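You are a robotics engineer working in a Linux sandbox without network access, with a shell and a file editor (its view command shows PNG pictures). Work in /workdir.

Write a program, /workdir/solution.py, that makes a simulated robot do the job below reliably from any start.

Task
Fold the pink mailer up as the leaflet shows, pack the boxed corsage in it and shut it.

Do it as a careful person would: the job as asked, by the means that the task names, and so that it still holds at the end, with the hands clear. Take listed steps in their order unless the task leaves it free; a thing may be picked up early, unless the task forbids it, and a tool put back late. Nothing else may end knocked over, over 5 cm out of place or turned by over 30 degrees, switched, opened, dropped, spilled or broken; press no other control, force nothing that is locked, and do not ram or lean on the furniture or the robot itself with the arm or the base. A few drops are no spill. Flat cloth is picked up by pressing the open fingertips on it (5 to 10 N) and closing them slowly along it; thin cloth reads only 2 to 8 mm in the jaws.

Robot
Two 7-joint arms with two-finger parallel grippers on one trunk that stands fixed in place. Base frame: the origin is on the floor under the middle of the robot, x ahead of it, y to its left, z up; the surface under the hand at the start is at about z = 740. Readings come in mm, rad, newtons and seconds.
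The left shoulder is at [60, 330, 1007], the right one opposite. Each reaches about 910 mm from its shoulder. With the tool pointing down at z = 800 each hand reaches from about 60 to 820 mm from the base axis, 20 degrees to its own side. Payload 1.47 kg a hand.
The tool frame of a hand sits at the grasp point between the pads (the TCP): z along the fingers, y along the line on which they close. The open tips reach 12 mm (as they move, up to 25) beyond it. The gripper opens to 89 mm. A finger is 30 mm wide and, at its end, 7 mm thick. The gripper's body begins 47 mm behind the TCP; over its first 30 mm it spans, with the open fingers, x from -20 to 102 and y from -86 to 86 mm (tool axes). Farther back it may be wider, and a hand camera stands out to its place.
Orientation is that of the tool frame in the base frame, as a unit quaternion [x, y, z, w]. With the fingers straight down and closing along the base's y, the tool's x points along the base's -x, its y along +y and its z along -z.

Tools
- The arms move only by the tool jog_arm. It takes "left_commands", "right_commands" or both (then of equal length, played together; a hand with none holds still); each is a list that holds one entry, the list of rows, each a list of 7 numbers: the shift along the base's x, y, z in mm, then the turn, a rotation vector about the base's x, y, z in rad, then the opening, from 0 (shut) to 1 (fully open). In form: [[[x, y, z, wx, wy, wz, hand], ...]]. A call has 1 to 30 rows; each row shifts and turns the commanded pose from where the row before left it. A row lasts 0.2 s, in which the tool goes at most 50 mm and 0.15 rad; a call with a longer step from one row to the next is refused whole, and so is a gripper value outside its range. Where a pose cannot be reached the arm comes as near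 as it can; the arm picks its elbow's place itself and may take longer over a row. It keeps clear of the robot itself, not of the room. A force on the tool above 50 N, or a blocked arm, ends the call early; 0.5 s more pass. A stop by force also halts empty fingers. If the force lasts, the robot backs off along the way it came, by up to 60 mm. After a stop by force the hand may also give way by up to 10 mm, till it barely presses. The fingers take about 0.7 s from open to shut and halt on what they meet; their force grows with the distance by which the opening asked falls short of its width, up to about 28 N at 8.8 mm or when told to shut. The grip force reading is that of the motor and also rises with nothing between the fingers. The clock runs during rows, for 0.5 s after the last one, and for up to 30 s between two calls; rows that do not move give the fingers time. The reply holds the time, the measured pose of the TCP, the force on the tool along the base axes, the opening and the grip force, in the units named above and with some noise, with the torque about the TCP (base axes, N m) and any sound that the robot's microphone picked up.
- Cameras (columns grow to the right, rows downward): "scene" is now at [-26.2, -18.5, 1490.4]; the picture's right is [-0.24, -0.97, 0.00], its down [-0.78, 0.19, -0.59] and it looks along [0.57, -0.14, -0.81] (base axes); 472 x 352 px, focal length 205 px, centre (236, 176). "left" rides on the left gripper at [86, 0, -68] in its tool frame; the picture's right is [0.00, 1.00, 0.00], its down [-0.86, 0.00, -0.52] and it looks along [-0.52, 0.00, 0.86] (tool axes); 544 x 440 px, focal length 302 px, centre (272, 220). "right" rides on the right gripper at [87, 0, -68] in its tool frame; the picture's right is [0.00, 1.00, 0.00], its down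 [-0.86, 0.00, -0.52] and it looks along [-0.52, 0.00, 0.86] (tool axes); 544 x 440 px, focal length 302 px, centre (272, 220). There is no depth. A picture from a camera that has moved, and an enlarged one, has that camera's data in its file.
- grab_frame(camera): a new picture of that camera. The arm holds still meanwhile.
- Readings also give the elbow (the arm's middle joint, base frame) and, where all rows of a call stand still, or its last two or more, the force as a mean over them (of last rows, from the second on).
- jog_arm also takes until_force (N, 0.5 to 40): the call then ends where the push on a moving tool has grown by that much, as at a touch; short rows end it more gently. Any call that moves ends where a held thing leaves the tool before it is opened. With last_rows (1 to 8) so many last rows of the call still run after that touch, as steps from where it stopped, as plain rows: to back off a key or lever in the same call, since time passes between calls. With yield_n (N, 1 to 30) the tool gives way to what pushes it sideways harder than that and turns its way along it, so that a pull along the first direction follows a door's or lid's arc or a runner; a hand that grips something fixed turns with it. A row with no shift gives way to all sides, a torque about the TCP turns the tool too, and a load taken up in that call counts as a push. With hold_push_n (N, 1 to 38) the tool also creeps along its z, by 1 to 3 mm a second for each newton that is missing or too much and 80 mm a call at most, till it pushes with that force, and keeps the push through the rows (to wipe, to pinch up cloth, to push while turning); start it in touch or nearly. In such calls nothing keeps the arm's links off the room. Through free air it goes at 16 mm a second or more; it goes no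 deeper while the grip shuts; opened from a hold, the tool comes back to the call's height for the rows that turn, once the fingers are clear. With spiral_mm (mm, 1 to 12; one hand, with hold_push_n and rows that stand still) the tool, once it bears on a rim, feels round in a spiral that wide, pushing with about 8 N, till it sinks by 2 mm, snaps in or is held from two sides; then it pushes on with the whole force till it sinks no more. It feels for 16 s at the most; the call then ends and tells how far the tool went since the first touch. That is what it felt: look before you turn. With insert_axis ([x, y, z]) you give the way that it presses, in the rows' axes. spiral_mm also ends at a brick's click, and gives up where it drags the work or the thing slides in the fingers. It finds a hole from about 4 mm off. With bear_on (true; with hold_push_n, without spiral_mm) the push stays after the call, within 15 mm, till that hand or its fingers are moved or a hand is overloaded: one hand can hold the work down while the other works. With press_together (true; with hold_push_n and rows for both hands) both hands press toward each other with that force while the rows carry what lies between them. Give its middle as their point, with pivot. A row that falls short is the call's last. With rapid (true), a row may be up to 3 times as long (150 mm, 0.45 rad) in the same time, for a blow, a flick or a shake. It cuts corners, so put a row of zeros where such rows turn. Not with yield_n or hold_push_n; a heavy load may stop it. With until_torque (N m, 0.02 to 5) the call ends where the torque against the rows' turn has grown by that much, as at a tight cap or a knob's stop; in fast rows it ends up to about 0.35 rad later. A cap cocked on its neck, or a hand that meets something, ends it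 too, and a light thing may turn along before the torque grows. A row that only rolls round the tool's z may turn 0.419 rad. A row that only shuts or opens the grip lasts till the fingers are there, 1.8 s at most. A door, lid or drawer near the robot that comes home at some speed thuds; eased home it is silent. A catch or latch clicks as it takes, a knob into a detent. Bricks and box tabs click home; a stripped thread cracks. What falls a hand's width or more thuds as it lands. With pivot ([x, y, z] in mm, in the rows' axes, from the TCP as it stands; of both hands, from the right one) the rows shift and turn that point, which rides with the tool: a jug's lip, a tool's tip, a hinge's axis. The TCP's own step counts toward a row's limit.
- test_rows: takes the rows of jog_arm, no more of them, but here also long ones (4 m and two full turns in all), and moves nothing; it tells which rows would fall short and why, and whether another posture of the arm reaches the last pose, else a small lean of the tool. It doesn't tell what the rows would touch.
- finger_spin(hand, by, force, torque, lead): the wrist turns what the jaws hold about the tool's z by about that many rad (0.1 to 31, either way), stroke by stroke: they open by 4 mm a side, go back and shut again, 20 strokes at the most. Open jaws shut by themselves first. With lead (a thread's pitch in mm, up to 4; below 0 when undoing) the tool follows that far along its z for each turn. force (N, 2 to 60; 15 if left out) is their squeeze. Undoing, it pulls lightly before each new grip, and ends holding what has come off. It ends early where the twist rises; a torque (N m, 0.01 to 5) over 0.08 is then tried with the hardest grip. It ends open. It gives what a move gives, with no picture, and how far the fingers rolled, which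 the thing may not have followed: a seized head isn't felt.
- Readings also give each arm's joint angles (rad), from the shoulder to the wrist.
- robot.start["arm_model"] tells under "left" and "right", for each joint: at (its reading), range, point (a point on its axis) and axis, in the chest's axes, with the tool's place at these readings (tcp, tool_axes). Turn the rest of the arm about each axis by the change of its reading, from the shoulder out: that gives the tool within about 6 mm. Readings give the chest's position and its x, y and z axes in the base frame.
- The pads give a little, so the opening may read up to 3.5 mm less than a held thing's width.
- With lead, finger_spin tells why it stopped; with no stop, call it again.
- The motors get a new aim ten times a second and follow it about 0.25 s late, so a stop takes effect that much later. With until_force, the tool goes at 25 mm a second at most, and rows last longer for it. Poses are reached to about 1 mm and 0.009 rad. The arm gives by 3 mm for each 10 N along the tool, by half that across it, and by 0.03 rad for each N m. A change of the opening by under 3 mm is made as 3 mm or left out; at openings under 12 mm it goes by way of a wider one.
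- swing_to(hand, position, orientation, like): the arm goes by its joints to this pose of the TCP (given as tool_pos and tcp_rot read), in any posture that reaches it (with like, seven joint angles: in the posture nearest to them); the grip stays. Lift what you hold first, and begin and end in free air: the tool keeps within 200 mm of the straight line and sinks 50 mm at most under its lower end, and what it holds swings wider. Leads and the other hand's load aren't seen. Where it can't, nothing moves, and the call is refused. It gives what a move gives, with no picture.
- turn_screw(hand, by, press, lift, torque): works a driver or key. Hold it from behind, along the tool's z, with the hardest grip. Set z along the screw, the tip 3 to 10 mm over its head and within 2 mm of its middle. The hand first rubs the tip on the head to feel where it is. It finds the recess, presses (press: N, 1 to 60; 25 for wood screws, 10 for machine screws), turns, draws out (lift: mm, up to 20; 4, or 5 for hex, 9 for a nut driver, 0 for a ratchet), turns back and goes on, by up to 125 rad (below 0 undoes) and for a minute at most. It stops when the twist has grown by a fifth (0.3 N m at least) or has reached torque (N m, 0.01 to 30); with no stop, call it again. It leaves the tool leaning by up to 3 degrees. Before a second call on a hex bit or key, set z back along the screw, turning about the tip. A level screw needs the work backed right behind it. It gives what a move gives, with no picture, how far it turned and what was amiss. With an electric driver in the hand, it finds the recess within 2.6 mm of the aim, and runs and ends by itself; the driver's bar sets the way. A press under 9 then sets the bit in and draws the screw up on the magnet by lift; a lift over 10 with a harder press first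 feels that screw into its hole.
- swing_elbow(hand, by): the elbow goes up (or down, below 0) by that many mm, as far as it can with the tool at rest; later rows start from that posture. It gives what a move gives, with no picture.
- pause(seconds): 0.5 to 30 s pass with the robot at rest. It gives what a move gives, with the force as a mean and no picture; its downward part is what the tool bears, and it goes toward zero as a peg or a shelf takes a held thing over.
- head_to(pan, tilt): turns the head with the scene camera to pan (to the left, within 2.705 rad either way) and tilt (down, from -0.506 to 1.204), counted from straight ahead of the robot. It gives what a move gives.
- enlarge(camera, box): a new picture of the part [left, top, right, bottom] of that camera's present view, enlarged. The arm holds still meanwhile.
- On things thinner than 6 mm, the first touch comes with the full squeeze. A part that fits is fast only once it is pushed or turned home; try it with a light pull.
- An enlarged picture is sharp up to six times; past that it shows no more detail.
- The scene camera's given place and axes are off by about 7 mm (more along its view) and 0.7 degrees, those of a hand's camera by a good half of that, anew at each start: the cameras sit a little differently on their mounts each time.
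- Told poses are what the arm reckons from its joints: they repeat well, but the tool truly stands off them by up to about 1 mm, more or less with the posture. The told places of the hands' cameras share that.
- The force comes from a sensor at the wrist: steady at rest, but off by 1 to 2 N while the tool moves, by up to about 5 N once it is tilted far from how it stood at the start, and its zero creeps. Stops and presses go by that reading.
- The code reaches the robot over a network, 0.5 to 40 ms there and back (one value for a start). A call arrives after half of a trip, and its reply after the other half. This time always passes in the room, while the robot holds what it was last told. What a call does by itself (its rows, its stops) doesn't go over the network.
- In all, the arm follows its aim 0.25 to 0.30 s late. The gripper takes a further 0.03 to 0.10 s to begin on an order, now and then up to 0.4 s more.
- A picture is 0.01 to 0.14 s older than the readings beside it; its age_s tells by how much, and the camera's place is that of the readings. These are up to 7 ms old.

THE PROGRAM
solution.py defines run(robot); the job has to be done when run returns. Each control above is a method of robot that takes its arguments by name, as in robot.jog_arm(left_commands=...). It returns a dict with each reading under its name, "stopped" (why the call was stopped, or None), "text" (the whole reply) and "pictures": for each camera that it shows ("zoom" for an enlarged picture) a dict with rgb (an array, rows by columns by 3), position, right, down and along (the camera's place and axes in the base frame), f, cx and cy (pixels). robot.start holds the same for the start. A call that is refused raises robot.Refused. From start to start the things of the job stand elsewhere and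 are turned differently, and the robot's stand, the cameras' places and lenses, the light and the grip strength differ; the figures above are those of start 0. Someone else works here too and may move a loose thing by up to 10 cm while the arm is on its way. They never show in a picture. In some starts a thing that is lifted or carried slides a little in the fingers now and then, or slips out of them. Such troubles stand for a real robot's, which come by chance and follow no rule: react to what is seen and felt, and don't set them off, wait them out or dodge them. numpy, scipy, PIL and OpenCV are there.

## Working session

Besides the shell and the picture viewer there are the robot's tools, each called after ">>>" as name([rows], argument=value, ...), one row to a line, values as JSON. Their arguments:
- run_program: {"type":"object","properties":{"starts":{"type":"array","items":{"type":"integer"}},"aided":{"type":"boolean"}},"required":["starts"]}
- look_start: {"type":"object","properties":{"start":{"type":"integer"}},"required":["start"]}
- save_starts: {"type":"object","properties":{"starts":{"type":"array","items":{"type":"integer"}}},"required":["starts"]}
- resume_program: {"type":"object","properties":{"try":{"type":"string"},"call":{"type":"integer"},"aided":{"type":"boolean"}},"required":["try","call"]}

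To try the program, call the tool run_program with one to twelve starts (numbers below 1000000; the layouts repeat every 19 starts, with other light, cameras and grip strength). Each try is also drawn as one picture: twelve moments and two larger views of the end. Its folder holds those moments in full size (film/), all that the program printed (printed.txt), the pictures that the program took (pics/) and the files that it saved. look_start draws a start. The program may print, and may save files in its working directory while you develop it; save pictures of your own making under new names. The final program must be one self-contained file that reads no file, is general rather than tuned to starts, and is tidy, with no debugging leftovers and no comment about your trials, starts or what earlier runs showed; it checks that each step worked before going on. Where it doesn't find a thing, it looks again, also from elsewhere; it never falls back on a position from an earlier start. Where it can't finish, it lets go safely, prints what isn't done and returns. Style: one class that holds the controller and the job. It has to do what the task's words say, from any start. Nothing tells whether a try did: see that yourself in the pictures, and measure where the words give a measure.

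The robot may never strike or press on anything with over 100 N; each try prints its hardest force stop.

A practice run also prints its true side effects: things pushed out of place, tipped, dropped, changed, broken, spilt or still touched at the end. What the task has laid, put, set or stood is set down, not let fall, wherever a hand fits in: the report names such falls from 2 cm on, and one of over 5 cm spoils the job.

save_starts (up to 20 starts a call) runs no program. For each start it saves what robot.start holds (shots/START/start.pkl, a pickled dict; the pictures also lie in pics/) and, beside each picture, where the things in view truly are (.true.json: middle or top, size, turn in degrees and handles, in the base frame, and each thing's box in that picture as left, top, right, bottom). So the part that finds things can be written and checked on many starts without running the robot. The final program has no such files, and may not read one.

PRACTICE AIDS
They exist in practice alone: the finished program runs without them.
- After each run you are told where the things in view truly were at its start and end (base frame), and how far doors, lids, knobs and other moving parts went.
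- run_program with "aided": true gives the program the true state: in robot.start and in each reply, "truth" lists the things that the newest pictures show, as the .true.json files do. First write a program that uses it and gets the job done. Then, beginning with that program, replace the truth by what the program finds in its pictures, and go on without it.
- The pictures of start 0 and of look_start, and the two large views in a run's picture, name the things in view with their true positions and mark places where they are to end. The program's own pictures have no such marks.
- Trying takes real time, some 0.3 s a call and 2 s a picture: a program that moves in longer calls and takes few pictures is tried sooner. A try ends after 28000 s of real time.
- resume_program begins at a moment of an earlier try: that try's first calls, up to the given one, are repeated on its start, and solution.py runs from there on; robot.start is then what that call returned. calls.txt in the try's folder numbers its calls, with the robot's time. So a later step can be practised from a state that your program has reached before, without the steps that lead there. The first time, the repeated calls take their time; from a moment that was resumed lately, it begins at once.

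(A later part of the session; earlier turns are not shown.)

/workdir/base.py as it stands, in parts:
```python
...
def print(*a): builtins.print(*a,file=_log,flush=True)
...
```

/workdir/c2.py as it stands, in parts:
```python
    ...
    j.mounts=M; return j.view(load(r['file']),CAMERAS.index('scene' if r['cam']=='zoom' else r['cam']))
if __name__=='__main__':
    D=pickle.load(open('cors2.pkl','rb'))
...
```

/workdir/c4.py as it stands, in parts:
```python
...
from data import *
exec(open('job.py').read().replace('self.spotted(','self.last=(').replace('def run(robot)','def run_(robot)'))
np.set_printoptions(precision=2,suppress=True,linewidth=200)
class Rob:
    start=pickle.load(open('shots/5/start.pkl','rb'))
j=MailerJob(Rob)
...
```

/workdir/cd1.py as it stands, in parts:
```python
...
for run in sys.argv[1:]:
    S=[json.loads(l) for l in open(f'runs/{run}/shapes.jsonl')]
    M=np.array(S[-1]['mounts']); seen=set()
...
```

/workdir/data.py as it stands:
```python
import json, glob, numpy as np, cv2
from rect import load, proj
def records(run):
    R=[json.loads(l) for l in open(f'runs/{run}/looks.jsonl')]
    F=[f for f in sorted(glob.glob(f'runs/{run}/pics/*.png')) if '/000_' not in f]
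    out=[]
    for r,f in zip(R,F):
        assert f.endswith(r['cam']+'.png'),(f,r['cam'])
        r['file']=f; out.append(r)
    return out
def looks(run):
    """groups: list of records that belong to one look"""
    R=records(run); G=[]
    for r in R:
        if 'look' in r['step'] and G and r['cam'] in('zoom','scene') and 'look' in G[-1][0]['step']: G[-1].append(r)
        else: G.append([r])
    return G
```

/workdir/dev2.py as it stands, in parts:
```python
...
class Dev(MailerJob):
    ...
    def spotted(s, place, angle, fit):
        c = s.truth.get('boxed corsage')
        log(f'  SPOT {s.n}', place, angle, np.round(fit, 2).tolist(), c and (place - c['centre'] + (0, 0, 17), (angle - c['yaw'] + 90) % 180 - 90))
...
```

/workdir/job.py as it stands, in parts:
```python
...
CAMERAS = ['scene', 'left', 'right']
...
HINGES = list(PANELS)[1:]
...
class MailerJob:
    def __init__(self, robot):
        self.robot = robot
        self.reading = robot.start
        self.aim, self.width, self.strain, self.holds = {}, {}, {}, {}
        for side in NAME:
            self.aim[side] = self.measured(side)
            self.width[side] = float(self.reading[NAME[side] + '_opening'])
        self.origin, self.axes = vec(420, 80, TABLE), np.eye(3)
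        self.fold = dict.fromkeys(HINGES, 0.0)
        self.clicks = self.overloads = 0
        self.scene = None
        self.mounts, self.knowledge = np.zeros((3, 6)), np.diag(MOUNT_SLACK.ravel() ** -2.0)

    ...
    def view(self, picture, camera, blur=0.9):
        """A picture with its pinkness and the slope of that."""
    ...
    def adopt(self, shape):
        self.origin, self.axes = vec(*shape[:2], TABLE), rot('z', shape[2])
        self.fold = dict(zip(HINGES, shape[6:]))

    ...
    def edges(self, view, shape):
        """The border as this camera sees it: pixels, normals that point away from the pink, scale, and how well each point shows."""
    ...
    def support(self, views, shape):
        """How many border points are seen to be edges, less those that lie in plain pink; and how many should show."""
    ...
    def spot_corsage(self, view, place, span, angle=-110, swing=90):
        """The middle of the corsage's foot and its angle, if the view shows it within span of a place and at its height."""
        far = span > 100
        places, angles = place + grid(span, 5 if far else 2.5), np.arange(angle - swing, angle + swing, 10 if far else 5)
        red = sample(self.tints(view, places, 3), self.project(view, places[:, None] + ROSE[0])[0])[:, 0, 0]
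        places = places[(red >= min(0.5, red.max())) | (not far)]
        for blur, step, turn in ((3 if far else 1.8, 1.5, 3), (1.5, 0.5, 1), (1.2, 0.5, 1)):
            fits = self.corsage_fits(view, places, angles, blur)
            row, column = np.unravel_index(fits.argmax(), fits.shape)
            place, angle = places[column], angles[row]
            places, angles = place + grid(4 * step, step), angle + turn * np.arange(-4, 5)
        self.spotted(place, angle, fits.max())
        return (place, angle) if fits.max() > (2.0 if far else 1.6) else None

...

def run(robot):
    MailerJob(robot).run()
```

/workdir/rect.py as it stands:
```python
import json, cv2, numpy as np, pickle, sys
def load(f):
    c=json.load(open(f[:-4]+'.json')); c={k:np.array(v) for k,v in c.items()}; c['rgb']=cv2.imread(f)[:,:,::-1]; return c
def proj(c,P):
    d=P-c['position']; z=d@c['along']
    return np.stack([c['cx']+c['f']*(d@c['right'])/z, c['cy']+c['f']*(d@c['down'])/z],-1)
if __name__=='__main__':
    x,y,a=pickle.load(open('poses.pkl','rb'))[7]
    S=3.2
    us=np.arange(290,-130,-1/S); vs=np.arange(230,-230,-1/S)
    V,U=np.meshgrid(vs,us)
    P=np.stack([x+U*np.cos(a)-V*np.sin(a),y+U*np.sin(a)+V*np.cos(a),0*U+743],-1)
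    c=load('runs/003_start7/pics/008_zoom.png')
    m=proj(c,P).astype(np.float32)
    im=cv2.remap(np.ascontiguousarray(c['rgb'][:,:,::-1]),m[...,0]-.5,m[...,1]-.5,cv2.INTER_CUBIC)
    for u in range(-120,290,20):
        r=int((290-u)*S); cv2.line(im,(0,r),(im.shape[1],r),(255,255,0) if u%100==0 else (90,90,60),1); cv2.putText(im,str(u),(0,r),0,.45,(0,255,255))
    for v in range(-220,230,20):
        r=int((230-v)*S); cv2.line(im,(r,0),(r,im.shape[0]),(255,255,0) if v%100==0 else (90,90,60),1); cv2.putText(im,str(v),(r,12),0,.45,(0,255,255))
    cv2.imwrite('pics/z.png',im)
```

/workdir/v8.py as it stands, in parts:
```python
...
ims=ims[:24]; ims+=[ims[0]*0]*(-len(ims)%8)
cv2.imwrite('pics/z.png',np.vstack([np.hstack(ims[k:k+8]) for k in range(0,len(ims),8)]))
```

```bash
cd /workdir && for s in 194 196; do echo == $s; sed -n '/corsage down/,$p' runs/084_start$s/log.txt | cut -c1-230 | sed 's/np.float64//g' | head -42; done
```

```text
== 194
[294 487s] corsage down 1.5 r[-6.3 -1.8 23.9] F[-0.   0.9 -0.1] w54 bw=89 fw=90 lid=-26 liw=92 lwt=87 riw=92 rwt=87 | d[-0.2 -0.5] 1.1 
  SPOT 296 [415.1 140.9 743. ] -89 2.640000104904175 (array([1.1, 1.9, 0. ]), (1.0))
[296 490s] corsage at [-4.5  1.   3. ] bw=89 fw=90 lid=-26 liw=92 lwt=87 riw=92 rlw=82 rwt=87 tf=57 | d[-0.3 -0.5] 1.6 
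[296 490s] plan left stay 1.43 best 0.47+0.00 [  82.  -32. -112.  134.   27.   67.  137.] bw=89 fw=90 lid=-26 liw=92 lwt=87 riw=92 rlw=82 rwt=87 tf=57 | d[-0.3 -0.5] 1.6 
OFF 307 right [ 3.4 -1.1  5.1] 0.026 [ 3.6 -4.3  9.8] 
[307 507s] drawn r[-42.4 -16.  140.7] F[ 3.6 -4.3  9.8] w90 l[-6.  90.2 64.8] F[-1.1  0.  11.8] w0 bw=91 fw=90 lid=32 liw=92 lwt=87 riw=85 rlw=83 rwt=95 tf=47 | d[-18.1  -2.9] -10.1 
OFF 308 right [-1.6  1.9  4.6] 0.021 [-1.   1.   6.1] 
[308 511s] steered r[-28.9 -12.8  85.8] F[-1.   1.   6.1] w50 l[-6.5 89.4 64. ] F[-2.2  0.5 14.4] w0 bw=91 fw=90 lid=54 liw=92 lwt=87 riw=86 rlw=88 rwt=94 tf=149 | d[-25.6  -4. ] -13.8 
OFF 309 right [-0.8  3.7  6.9] 0.031 [-0.8  2.8  9.5] 
[309 514s] closed r[-35.3 -11.5  77.4] F[-0.8  2.8  9.5] w69 l[-6.2 89.  63.9] F[-1.6 -0.5 15.3] w0 bw=91 fw=90 lid=58 liw=92 lwt=87 riw=86 rlw=88 rwt=93 tf=128 | d[-21.5  -4.2] -11.6 
[310 515s] home r[-37.1 -10.8  69.8] F[-2.3  4.8  8.9] w73 l[-6.2 89.  63.9] F[-1.9 -0.4 15.4] w0 bw=91 fw=90 lid=61 liw=92 lwt=87 riw=86 rlw=88 rwt=93 tf=133 | d[-21.5  -4.2] -11.6 
STOP 314 stopped in row 3 (right hand): the held thing left the tool; the commanded pose is now the measured one
[318 530s] searched [ 18. -18.   3.] fw=90 lid=41 liw=93 lwt=87 riw=86 rlw=88 rwt=93 tf=80 | d[ 17.5 -15.5] 7.5 
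  SEE 318 ('lid',) [-0.1 -0.2 -0.1] ag 0.54 lid=54(41)
[318 530s] shut fw=90 lid=41 liw=93 lwt=87 riw=86 rlw=88 rwt=93 tf=80 | d[0.1 0.1] -0.1 
  SEE 320 ('tuck flap', 'lid') [-0.  -0.1  0.1] ag 0.51 lid=55(41) tuck flap=8(80)
[323 536s] searched [0. 0. 0.] lid=41 liw=93 lwt=87 riw=86 rlw=88 rwt=93 tf=80 | d[0.1 0. ] -0.1 
  SEE 323 () [-0.2  0.3  0.1] ag 0.41 lid=55(41) tuck flap=8(80)
[326 541s] plan right stay 1.19 best 0.86+0.01 [ 50.  44. -13.  51.  11.  90. -59.] bw=91 fw=90 lid=41 liw=93 lwt=87 rlw=88 rwt=93 tf=80 | d[ 0.2 -0.5] -0.1 
[330 546s] searched [0. 0. 0.] bw=91 fw=90 lid=41 liw=93 lwt=87 riw=86 rlw=88 rwt=93 tf=80 | d[ 0.2 -0.5] -0.1 
  SEE 330 ('lid',) [-0.7  0.2  0.1] ag 0.49 lid=55(41) tuck flap=9(80)
[331 550s] drawn r[-62.5 -14.4 128.6] F[-0.2  0.9  0.4] w89 l[-6.2 89.2 46.3] F[-0.5 -0.8 -1.5] w0 bw=90 fw=90 lid=48 liw=93 lwt=86 rlw=88 rwt=93 tf=82 | d[30.8 -9. ] -0.1 
[332 554s] steered r[-27.6 -15.1  79.9] F[ 0.2  0.3 -0.6] w44 l[-5.8 89.6 46.3] F[-0.6 -0.6 -1.1] w0 fw=90 lid=41 liw=93 lwt=86 riw=86 rlw=88 rwt=93 tf=80 | d[ 71.9 -10.7] 0.4 
[333 557s] closed r[-35.7 -15.4  65. ] F[ 0.2  0.8 -0.7] w0 l[-5.8 89.6 46.4] F[-0.6 -0.8 -1.3] w0 fw=90 lid=41 liw=93 lwt=86 riw=86 rlw=88 rwt=93 tf=80 | d[ 80.9 -11.1] 0.4 
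[334 558s] home r[-35.3 -15.2  57. ] F[ 0.3  1.1 -0.6] w0 l[-5.8 89.6 46.3] F[-0.6 -0.7 -1.2] w0 fw=90 lid=41 liw=93 lwt=86 riw=86 rlw=88 rwt=93 tf=80 | d[ 80.9 -11.1] 0.4 
OFF 335 left [ 0.8 -1.4  5.7] 0.003 [-0.8 -0.7 -1.5] 
[341 573s] searched [81.  0.  0.] fw=90 lid=41 lwt=86 riw=86 rlw=88 rwt=93 tf=80 | d[ 81.  -11.1] 0.5 
  SEE 341 ('lid',) [-0.6  0.4  0. ] ag 0.51 right lid wing=76(88)
[341 573s] shut fw=90 lid=41 lwt=86 riw=86 rlw=88 rwt=93 tf=80 | d[ 0.6 -0.6] -0.1 
  SEE 343 ('tuck flap', 'lid') [-0.6  0.4  0.1] ag 0.51 right lid wing=74(88) tuck flap=73(80)
[343 573s] plan left stay 0.76 best 0.46+0.00 [  86.  -39. -109.  133.   29.   54.  146.] fw=90 lid=41 lwt=86 riw=86 rlw=88 rwt=93 tf=80 | d[ 0.5 -0.6] -0.1 
  SEE 347 () [-0.5  0.1 -0.1] ag 0.64 right lid wing=74(88)
OFF 351 right [-26.6 -18.3  -7.8] 0.032 [ 0.5  0.7 -0.2] clock: 587.9
left_tool_pos: [494.8, 232.7, 817.1]
left_tcp_rot: [-0.069, 0.851, -0.518, 0.042]
left_contact_force: [-0.1, -0.6, 14.0]
left_still press
    left elbow [ 157.9  544.9 1188. ] q [ 103.  -48. -113.  137.   35.   35.  142.]
    right elbow [ 276.8 -155.  1110.1] q [ 41.  60. -11.  24.  13. 100. -62.]
TROUBLE RuntimeError('short') (side, [hook(-25, 180, -5, gap=-10), *draw(), *steer(), *close(), *leave()])
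    ~~~~~~~~~~^^^^^^^^^^^^^^^^^^^^^^^^^^^^^^^^^^^^^^^^^^^^^^^^^^^^^^^^^^^^^^^^^^^^^^^^^^^^
  File "solution.py", line 339, in enter
== 196
[287 482s] corsage down 6.0 r[-6.9 -5.9 23.6] F[-0.2 -0.3  0.6] w54 bw=89 fw=90 lid=-27 rwt=88 | d[0.1 1.9] 0.5 
  SPOT 289 [413.7 127.  743. ] -91 2.8399999141693115 (array([ 0.7, -5. ,  0. ]), (-1.0))
[289 485s] corsage at [ -6.  -11.5   3. ] bw=89 fw=90 lid=-27 llw=88 rlw=88 rwt=88 tf=58 | d[-0.   1.8] 0.4 
[289 485s] plan left stay 1.42 best 0.47+0.00 [  82.  -32. -111.  135.   27.   67.  137.] bw=89 fw=90 lid=-27 llw=88 rlw=88 rwt=88 tf=58 | d[-0.   1.8] 0.4 
[296 496s] plan right stay 1.30 best 1.02+0.00 [-105.  -55.  111.   55.   52.   99.  -66.] bw=89 fw=90 lid=-27 llw=88 rlw=88 rwt=88 tf=58 | d[-0.3 -0.7] -0.2 
[301 503s] drawn r[-45.7 -14.1 137. ] F[0.9 0.3 2.8] w89 l[-10.6  98.7  45.1] F[ 1.  -0.7 -0.1] w0 bw=90 lid=-42 llw=88 rlw=88 rwt=88 tf=68 | d[-132.7   -3.1] 1.0 TILT2 
[302 507s] steered r[-26.9 -13.5  81. ] F[0.5 0.1 1.3] w40 l[-10.7  98.7  45.1] F[ 0.8 -0.7 -0.2] w0 bw=90 fw=90 lid=21 llw=88 rlw=88 rwt=88 tf=68 | d[-170.7   -0.8] 0.1 TILT67 
[303 509s] closed r[-35.  -14.   64.7] F[-0.3  0.2  0. ] w3 l[-10.7  98.6  45.2] F[ 0.8 -0.7 -0.3] w0 bw=90 fw=90 lid=2 llw=88 rlw=88 rwt=88 tf=70 | d[-211.6   -1.4] 1.7 TILT72 
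[304 511s] home r[-35.7 -14.4  56.8] F[-0.1 -0.1 -0.3] w3 l[-10.7  98.7  45.1] F[ 1.  -0.6 -0.1] w0 bw=90 fw=90 lid=2 llw=88 rlw=88 rwt=88 tf=72 | d[-213.3   -3.4] 3.8 TILT75 
OFF 305 left [ 1.7 -1.   5.8] 0.003 [ 1.  -0.6  0. ] 
[311 526s] searched [ -72. -126.  -18.] bw=90 fw=90 lid=-4 llw=88 rlw=88 rwt=88 tf=23 | d[-136.  -122.2] 1.4 TILT22 
  SEE 311 ('lid',) [ 60.8  -2.7 -18.6] ag -0.07 lid=-44(-4) tuck flap=88(23)
[314 530s] searched [ -92. -155.   -9.] bw=90 fw=90 lid=-5 llw=88 rlw=88 rwt=88 tf=16 | d[-115.8 -144.2] 0.8 TILT15 
  SEE 314 ('lid',) [106.2 148.5  -1.4] ag -0.13 lid=13(-5) tuck flap=88(16)
[317 534s] searched [ -70. -196.   -9.] bw=90 fw=90 lid=-5 llw=88 rlw=88 rwt=88 tf=15 | d[-112.5 -169.1] 0.4 TILT14 
  SEE 317 ('lid',) [104.4 172.4  -0.1] ag -0.02 lid=38(-5) tuck flap=88(15)
TROUBLE RuntimeError('the mailer is not to be seen') Traceback (most recent call last):
  File "solution.py", line 1377, in run
    try: main(j)
         ~~~~^^^
  File "solution.py", line 1390, in main
    j.do_job(); j.wait(10); j.look(RIGHT); j.note('10s')
    ~~~~~~~~^^
  File "solution.py", line 1290, in do_job
    if self.shut(RIGHT):
       ~~~~~~~~~^^^^^^^
  File "solution.py", line 1114, in shut
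    self.look(side, 'lid')
    ~~~~~~~~~^^^^^^^^^^^^^
  File "solution.py", line 548, in look
    raise RuntimeError('the mailer is not to be seen')
RuntimeError: the mailer is not to be seen

[318 539s] end l[ -8.7 187.5 193.3] F[ 1.3 -0.6 -0.3] w0 r[ -19.2 -234.9  244.7] F[-0.4 -0.3 -1.1] w3 bw=90 fw=90 lid=-5 llw=88 rlw=88 rwt=88 tf=13 | d[-108.8 -194.3] 0.4 TILT13 
errs [ 6.1  7.4 -0.4] [22.9 32.7  2.7]
real 1361
```

```bash
cd /workdir && for s in 193 198; do echo == $s; sed -n '/corsage down/,$p' runs/084_start$s/log.txt | cut -c1-210 | grep -v SPOT| head -14; done
```

```text
== 193
[292 492s] corsage down 2.0 r[-7.4 -1.5 23.1] F[-0.2  0.5  1.1] w54 bw=89 fw=90 lid=-26 liw=92 lwt=87 riw=92 rwt=87 | d[-1.2  1.8] -0.1 
[294 494s] corsage at [-8.   1.5  3. ] bw=89 fw=90 lid=-26 liw=92 llw=88 lwt=87 riw=92 rlw=87 rwt=87 tf=57 | d[-1.3  1.8] -0.1 
[294 494s] plan left stay 1.40 best 0.47+0.00 [  81.  -32. -111.  135.   27.   67.  137.] bw=89 fw=90 lid=-26 liw=92 llw=88 lwt=87 riw=92 rlw=87 rwt=87 tf=57 | d[-1.3  1.8] -0.1 
[305 511s] drawn r[-46.4 -14.4 136.6] F[ 0.6 -0.5  3.3] w89 l[-7.1 88.3 65.5] F[-1.3  0.4 14.5] w0 bw=91 fw=90 lid=47 liw=92 llw=88 lwt=87 rlw=88 rwt=87 tf=47 | d[-1.4 -0.4] 0.0 
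[306 514s] steered r[-28.3 -14.4  82.5] F[-2.3 -0.3  4.8] w46 l[-7.  88.4 65.5] F[-0.5  0.5 14.1] w0 fw=90 lid=63 liw=92 lwt=87 riw=92 rlw=88 rwt=87 tf=109 | d[-1.3 -0.3] 0.1 
STOP 307 stopped in row 10 (right hand): the held thing left the tool; the commanded pose is now the measured one
[308 518s] closed r[-35.5 -15.8  65.7] F[-0.2  0.4  1.1] w0 l[-6.7 88.6 65.5] F[-0.1  0.8 14.3] w0 fw=89 lid=88 liw=92 lwt=87 riw=93 rwt=86 tf=92 | d[-1.2 -0.4] -0.3 
[309 519s] home r[-35.6 -15.1  59.6] F[0.  0.3 1.6] w0 l[-6.7 88.6 65.5] F[-0.1  1.  14.5] w0 fw=89 lid=92 liw=92 lwt=87 riw=93 rwt=86 tf=88 | d[-1.2 -0.4] -0.3 
  SEE 316 ('lid',) [0.3 0.6 0.2] ag 0.52 lid=36(92)
[316 534s] shut lid=92 liw=92 lwt=87 riw=93 rwt=86 | d[-0.4 -0.6] -0.3 
[324 544s] plan right stay 1.00 best 0.70+0.00 [ 39.  39.   9.  59.  -2.  86. -43.] bw=91 fw=89 lid=92 liw=92 lwt=87 rwt=86 tf=88 | d[-0.4 -0.7] -0.1 
[329 551s] drawn r[-83.8 -16.1  73.5] F[-0.3  0.1  0.5] w89 l[-5.5 88.9 65.6] F[ 0.9  0.7 14.1] w0 fw=89 lid=92 liw=92 lwt=87 riw=93 rwt=86 tf=88 | d[ 0.  -0.4] -0.3 
[330 555s] steered r[-27.5 -15.4  81.8] F[-0.3  0.6  0.8] w44 l[-5.5 89.1 65.5] F[ 0.   0.2 14.7] w0 fw=89 lid=92 liw=92 lwt=87 riw=93 rwt=86 tf=88 | d[ 0.  -0.4] -0.3 
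[331 558s] closed r[-35.2 -15.4  65.9] F[-0.4  0.   0.4] w0 l[-5.5 89.1 65.5] F[-0.1  0.3 14.5] w0 fw=89 lid=92 liw=92 lwt=87 riw=93 rwt=86 tf=88 | d[ 0.  -0.4] -0.3 
== 198
[286 472s] corsage down -0.0 r[-7.1 -0.1 23. ] F[ 0.1 -0.2  0.3] w54 bw=89 fw=90 lid=-25 lwt=88 riw=93 rwt=86 | d[1.6 1.2] 0.7 
[288 474s] corsage at [-8.5  0.6  3. ] fw=90 lid=-25 llw=88 lwt=88 riw=93 rlw=87 rwt=86 tf=57 | d[1.6 1.4] 1.0 
[288 474s] plan left stay 1.36 best 0.47+0.00 [  81.  -32. -111.  135.   27.   67.  137.] fw=90 lid=-25 llw=88 lwt=88 riw=93 rlw=87 rwt=86 tf=57 | d[1.6 1.4] 1.0 
[299 491s] drawn r[-46.5 -15.1 137. ] F[ 1.  -0.4  2.4] w89 l[-5.9 88.5 65.2] F[ 1.  -2.  15.8] w0 bw=91 fw=90 lid=46 llw=88 lwt=88 rlw=88 rwt=86 tf=47 | d[-0.2 -0.1] -0.4 
[300 494s] steered r[-28.6 -14.3  83.2] F[-2.9 -1.8  4.9] w46 l[-5.8 88.7 65.3] F[ 0.6 -1.8 15.7] w0 fw=90 lid=62 llw=88 lwt=88 riw=93 rlw=88 rwt=86 tf=108 | d[0.4 0.1] -0.1 
STOP 301 stopped in row 11 (right hand): the held thing left the tool; the commanded pose is now the measured one
[301 497s] closed r[-34.7 -15.1  65.8] F[ 0.2 -0.1  0.2] w0 l[-5.8 88.8 65.3] F[ 0.3  0.4 13.7] w0 fw=89 lid=90 lwt=88 riw=93 rwt=86 tf=89 | d[-0.1 -0. ] -0.3 
[302 499s] home r[-35.4 -14.8  59.2] F[ 0.1 -0.2  0.8] w0 l[-5.8 88.8 65.3] F[ 0.1 -0.2 14.2] w0 fw=89 lid=92 lwt=88 riw=93 rwt=86 tf=88 | d[-0.1 -0. ] -0.3 
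[309 513s] shut lid=92 lwt=88 riw=93 rwt=86 | d[ 0.4 -0.6] -0.2 
[312 525s] 10s lid=92 lwt=88 riw=93 rwt=86 | d[ 0.5 -0.6] -0.2 
errs [-0.7  0.2  0. ] [0.3 0.5 0.1]
real 1314
```

```bash
cd /workdir && sed -n '/tuck flap over/,/corsage down/p' runs/084_start194/log.txt | cut -c1-200 | sed 's/np.float64//g;s/bw=.. fw=.. //' ; grep -h "lid wing done" runs/08[1-4]*/log.txt | sed -E 's/.*(right|left) lid wing done.*(llw=[0-9]+).*/\1 \2/; s/.*right lid wing done.*(rlw=[0-9]+).*/\1/' | tr '\n' ' '; python3 - <<'E'
import json,numpy as np
np.set_printoptions(precision=1,suppress=True)
for l in open('runs/084_start196/q.jsonl'):
    r=json.loads(l)
    if 292<=r['n']<=301: print(r['n'],r['tool'],list(r['kw'])[:2],r['left_tool_pos'],r['left_contact_force'])
E
```

```text
[239 382s] tuck flap over r[139.4 -35.5 128.9] F[-0.  -0.8  2.9] w3 l[-11.5  89.    7.8] F[-1.1  0.5 21.5] w9 lid=-54 liw=92 rwt=88 tf=110 | d[ 0.4 -0.2] 0.0 
[243 386s] tuck flap done lid=-27 liw=92 tf=59 | d[ 0.3 -0.2] -0.2 
[247 397s] right lid wing over r[ 71.  -52.2 119. ] F[-1.3 -1.5 -0.1] w0 l[-11.   88.9   7.8] F[-1.2  2.3 19.7] w9 fw=90 lid=-36 liw=92 riw=92 rlw=151 rwt=88 tf=59 | d[ 2.5 -0.1] 1.1 
[251 406s] right lid wing done lid=-27 liw=92 lwt=88 rlw=88 rwt=88 | d[ 0.7 -1.4] 0.2 
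[263 431s] left lid wing over l[ 70.6  51.9 119.5] F[-2.4  0.5 -0.8] w0 r[-10.1 -89.4   9. ] F[-1.7 -3.9 19.9] w9 fw=90 lid=-36 liw=92 llw=153 lwt=87 riw=92 rwt=88 tf=58 | d[2.  0.7] -0.5 TILT1 
[267 440s] left lid wing done lid=-27 lwt=87 riw=92 rlw=87 rwt=88 | d[0.6 0.1] 0.0 
[269 445s] plan right stay 2.79 best 0.82+0.32 [   6.  -12.   17.  125.    4.   66. -159.] lid=-27 liw=92 lwt=87 riw=92 rlw=87 rwt=87 | d[-0.3  0.8] 0.3 
  SPOT 272 [ 623.1 -154.6  740. ] -195 3.0199999809265137 (array([1.1, 1.4, 0. ]), (0.0))
[272 449s] corsage at [ 203.7 -294.4    0. ] lid=-27 liw=92 lwt=87 rlw=87 rwt=87 tf=58 | d[-0.2  0.7] 0.4 
[272 449s] plan right stay 12.80 best 0.43+0.00 [11. 26.  7. 92. -4. 63. 35.] lid=-27 liw=92 lwt=87 rlw=87 rwt=87 tf=58 | d[-0.2  0.7] 0.4 
  SPOT 275 [ 617.6 -157.6  740. ] -198 3.240000009536743 (array([-4.4, -1.6,  0. ]), (-3.0))
  SPOT 277 [ 619.6 -154.6  740. ] -196 3.049999952316284 (array([-2.4,  1.4,  0. ]), (-1.0))
[279 459s] corsage held r[ 200.5 -294.7   21.1] F[-0.   0.9 -0.3] w54 lid=-27 liw=92 lwt=87 rlw=87 tf=58 | d[-0.2  0.7] 0.4 
STOP 280 stopped in row 5 (right hand): the held thing left the tool; the commanded pose is now the measured one
  SPOT 283 [378.1 120.4 743. ] -190 -0.44999998807907104 (array([-214.9,  254.4,    3. ]), (-7.0))
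  SPOT 283 [364.1 223.4 740. ] -154 1.149999976158142 (array([-228.9,  357.4,    0. ]), (29.0))
  SPOT 284 [ 594.6 -134.6  740. ] -188 2.890000104904175 (array([ 1.6, -0.6,  0. ]), (-5.0))
[284 467s] corsage at [ 175.2 -274.4    0. ] lid=-27 liw=92 lwt=87 riw=92 rlw=87 rwt=87 tf=58 | d[-0.2  0.7] 0.4 
  SPOT 286 [ 590.1 -135.6  740. ] -186 3.6500000953674316 (array([-2.9, -1.6,  0. ]), (-3.0))
  SPOT 288 [ 591.1 -133.6  740. ] -184 3.180000066757202 (array([-1.9,  0.4,  0. ]), (-1.0))
[290 476s] corsage held r[ 172.7 -273.6   21.5] F[ 0.2  1.  -0.9] w54 bw=89 lid=-26 liw=92 lwt=87 rlw=82 rwt=87 tf=57 | d[-0.2 -0.4] 1.0 
  SPOT 292 [411.1 141.1 812. ] -92.03371106277875 2.4600000381469727 (array([-1.9,  0.1,  2. ]), (-2.033711062778764))
[294 487s] corsage down 1.5 r[-6.3 -1.8 23.9] F[-0.   0.9 -0.1] w54 lid=-26 liw=92 lwt=87 riw=92 rwt=87 | d[-0.2 -0.5] 1.1 
rlw=86 left llw=88 rlw=84 left llw=86 rlw=85 left llw=86 rlw=86 left llw=87 rlw=87 left llw=87 rlw=87 [275 454s] left lid wing done bw=89 fw=90 lid=-27 lwt=88 riw=92 rlw=87 rwt=88 | d[-1.5 -0.8] -0.2 TILT1  rlw=88 [277 455s] left lid wing done bw=89 fw=90 lid=-27 lwt=88 riw=92 rlw=87 | d[-0.8 -0.4] -0.0 TILT1  rlw=86 left llw=88 rlw=88 left llw=88 rlw=88 [267 440s] left lid wing done bw=89 fw=90 lid=-27 lwt=87 riw=92 rlw=87 rwt=88 | d[0.6 0.1] 0.0  rlw=88 left llw=88 rlw=88 left llw=88 294 jog_arm ['left_commands'] [414.6, 250.9, 820.9] [0.9, -0.6, 0.0]
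295 jog_arm ['left_commands'] [413.0, 251.7, 817.5] [0.8, -0.9, 3.0]
296 jog_arm ['left_commands', 'hold_push_n'] [413.6, 251.4, 816.1] [-0.3, 0.0, 12.9]
297 swing_to ['hand', 'position'] [412.8, 251.1, 800.5] [1.3, -0.8, -0.6]
298 jog_arm ['right_commands'] [412.3, 252.1, 796.7] [1.0, -0.9, -0.1]
301 jog_arm ['right_commands'] [412.7, 252.0, 796.6] [1.0, -0.7, -0.1]
```

```bash
cd /workdir && cat > s1.py <<'E'
import pickle, sys, time
from data import *
exec(open('job.py').read().replace('self.spotted(','self.last=(').replace('def run(robot)','def run_(robot)'))
np.set_printoptions(precision=1,suppress=True,linewidth=200)
class Rob:
    start=pickle.load(open('shots/5/start.pkl','rb'))
j=MailerJob(Rob)
def lookdata(run):
    """(shape record, views, truth record) of every look"""
    R={r['n']:r for r in records(run)}
    for l in open(f'runs/{run}/shapes.jsonl'):
        s=json.loads(l); n=s['n']
        if n in R and n-1 in R and 'look' in R[n]['step']: yield s,[R[n-1],R[n]]
def views_of(s,rs):
    j.mounts=np.array(s['mounts']); j.knowledge=np.array(s['knowledge'])
    return [j.view(load(r['file']),CAMERAS.index('scene' if r['cam']=='zoom' else r['cam'])) for r in rs]
def draw(v,shape):
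    im=np.uint8(np.clip(v['rgb'][...,::-1]*1.3,0,255)).copy(); p,n,sc,sh=j.edges(v,shape)
    for q in p[sh>0.05]: cv2.circle(im,tuple(np.int32(q)),1,(0,255,0),-1)
    return cv2.resize(im,(500,400))
if __name__=='__main__':
    ims=[]
    for run,n in (('084_start193',316),('084_start194',318),('084_start198',309)):
        s,rs=next(d for d in lookdata(run) if d[0]['n']==n); V=views_of(s,rs); sh=np.array(s['shape']); j.adopt(sh)
        k=6+HINGES.index('lid'); out=[]
        for a in (-20,0,20,30,36,41,48,55,65,75,82,86,89,91.5,94):
            t=sh.copy(); t[k]=a; out.append(f"{a}:"+'/'.join(f'{x:.0f}' for v in V for x in j.support([v],t)))
        print(run,' '.join(out))
        t=sh.copy(); t[k]=rs[1]['angles']['lid']
        ims.append(np.hstack([draw(V[0],t),draw(V[1],t),draw(V[1],sh)]))
    cv2.imwrite('pics/z.png',np.vstack(ims))
E
python3 s1.py
```

```text
084_start193 -20:115/325/24/66 0:112/318/29/64 20:104/256/36/73 30:101/254/38/67 36:130/253/35/66 41:136/260/31/63 48:138/258/23/61 55:144/255/20/62 65:113/210/28/68 75:144/251/29/60 82:146/242/30/61 86:146/242/30/61 89:149/240/30/61 91.5:151/240/37/69 94:149/240/30/61
084_start194 -20:96/310/2/60 0:95/288/2/59 20:91/219/-3/48 30:84/212/7/53 36:152/244/6/55 41:131/221/13/56 48:132/229/28/59 55:108/190/26/64 65:104/178/29/62 75:101/165/7/77 82:127/193/13/65 86:128/217/13/65 89:130/219/-2/91 91.5:130/221/5/79 94:128/222/4/79
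084_start198 -20:113/326/26/70 0:110/321/21/72 20:102/256/23/77 30:96/252/21/71 36:156/286/21/69 41:132/259/23/67 48:135/258/23/64 55:106/205/23/64 65:106/198/24/63 75:106/189/24/65 82:118/236/26/63 86:125/237/30/63 89:146/240/31/63 91.5:150/242/31/63 94:148/239/37/70
```

View /workdir/pics/z.png

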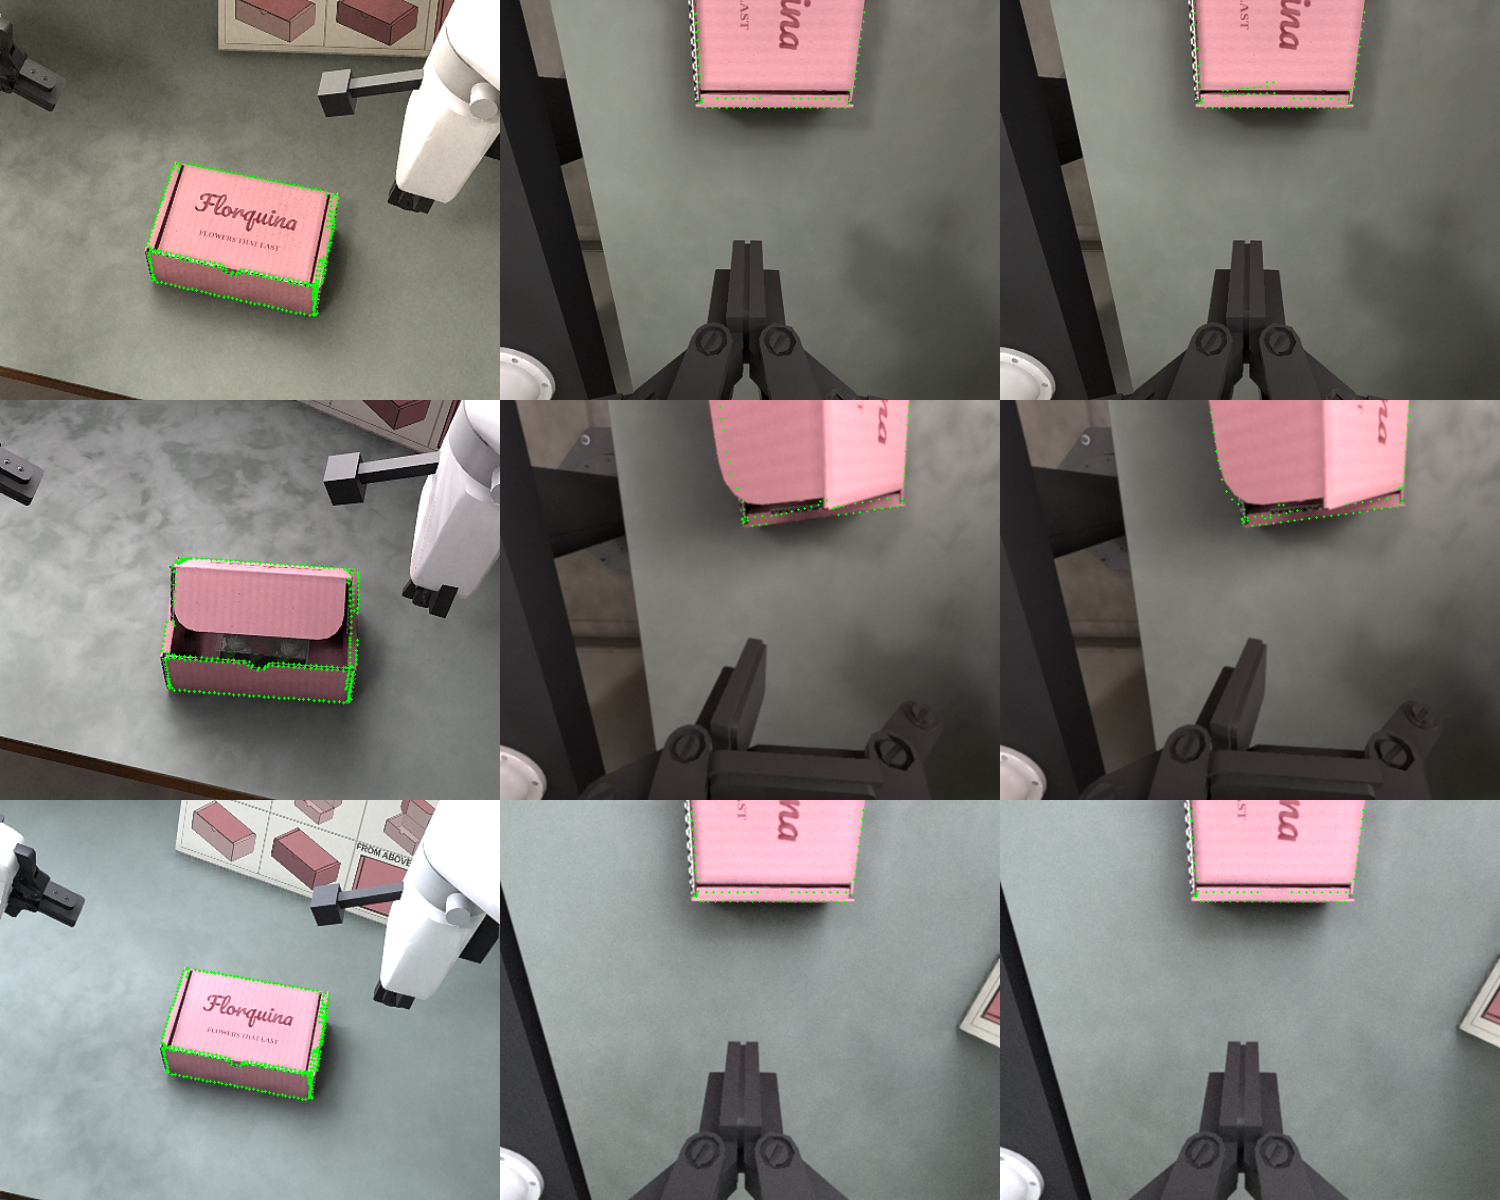

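```bash
cd /workdir && cat > s2.py <<'E'
from s1 import *
import glob
for run in sys.argv[1:]:
    o=[]
    for s,rs in lookdata(run):
        A=rs[1]['angles']; F=dict(zip(HINGES,s['shape'][6:]))
        if F['right lid wing']>50 and len(o)<6:
            o.append(rs[1]['step'][1][:4]+' '+'/'.join(f"{F[k]-A[k]:+.0f}" if k in A and A[k]>50 else '.' for k in ('right lid wing','left lid wing'))+f" v{s['shape'][1]-rs[1]['pose'][1]:+.1f}" if rs[1]['pose'] else '?')
    print(run,' | '.join(o))
E
python3 s2.py 083_start{1,2,3,4} 084_start{193,194,196,198}
```

```text
083_start1 fold -0/. v+1.1 | look -0/. v+0.3 | look +0/. v+0.2 | fold +0/+0 v+0.2 | look +1/-1 v+0.6 | look +1/-0 v+0.1
083_start2 fold +1/. v+0.3 | look -0/. v+0.6 | look +1/. v-0.2 | fold +1/+1 v+0.8 | look +1/-1 v+0.0 | look +0/+0 v+0.2
083_start3 fold +0/. v+0.0 | look -0/. v-0.4 | look +0/. v-0.0 | fold -0/+0 v+0.4
083_start4 fold -1/. v-0.3 | look -0/. v-0.5 | look -0/. v-0.6 | fold +1/+0 v-0.5
084_start193 fold -0/. v+0.9 | look -1/. v+0.4 | look -0/. v+0.2 | fold -1/+0 v+0.6 | look +1/-1 v+0.5 | look -0/+0 v+0.4
084_start194 fold -0/. v+1.3 | look -0/. v+0.9 | look +1/. v-0.4 | fold +0/-0 v-0.2 | look +1/-1 v+0.2 | look +0/-1 v+0.2
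084_start196 fold -0/. v+1.3 | look -0/. v+0.8 | look +0/. v+0.5 | fold +1/+0 v+0.5 | look +1/-1 v+0.6 | look +0/+1 v+1.0
084_start198 fold -1/. v+1.2 | look -1/. v+0.3 | look -0/. v+0.1 | fold +0/+0 v+0.4 | look +1/-1 v+0.8 | look +0/-0 v+0.3
```

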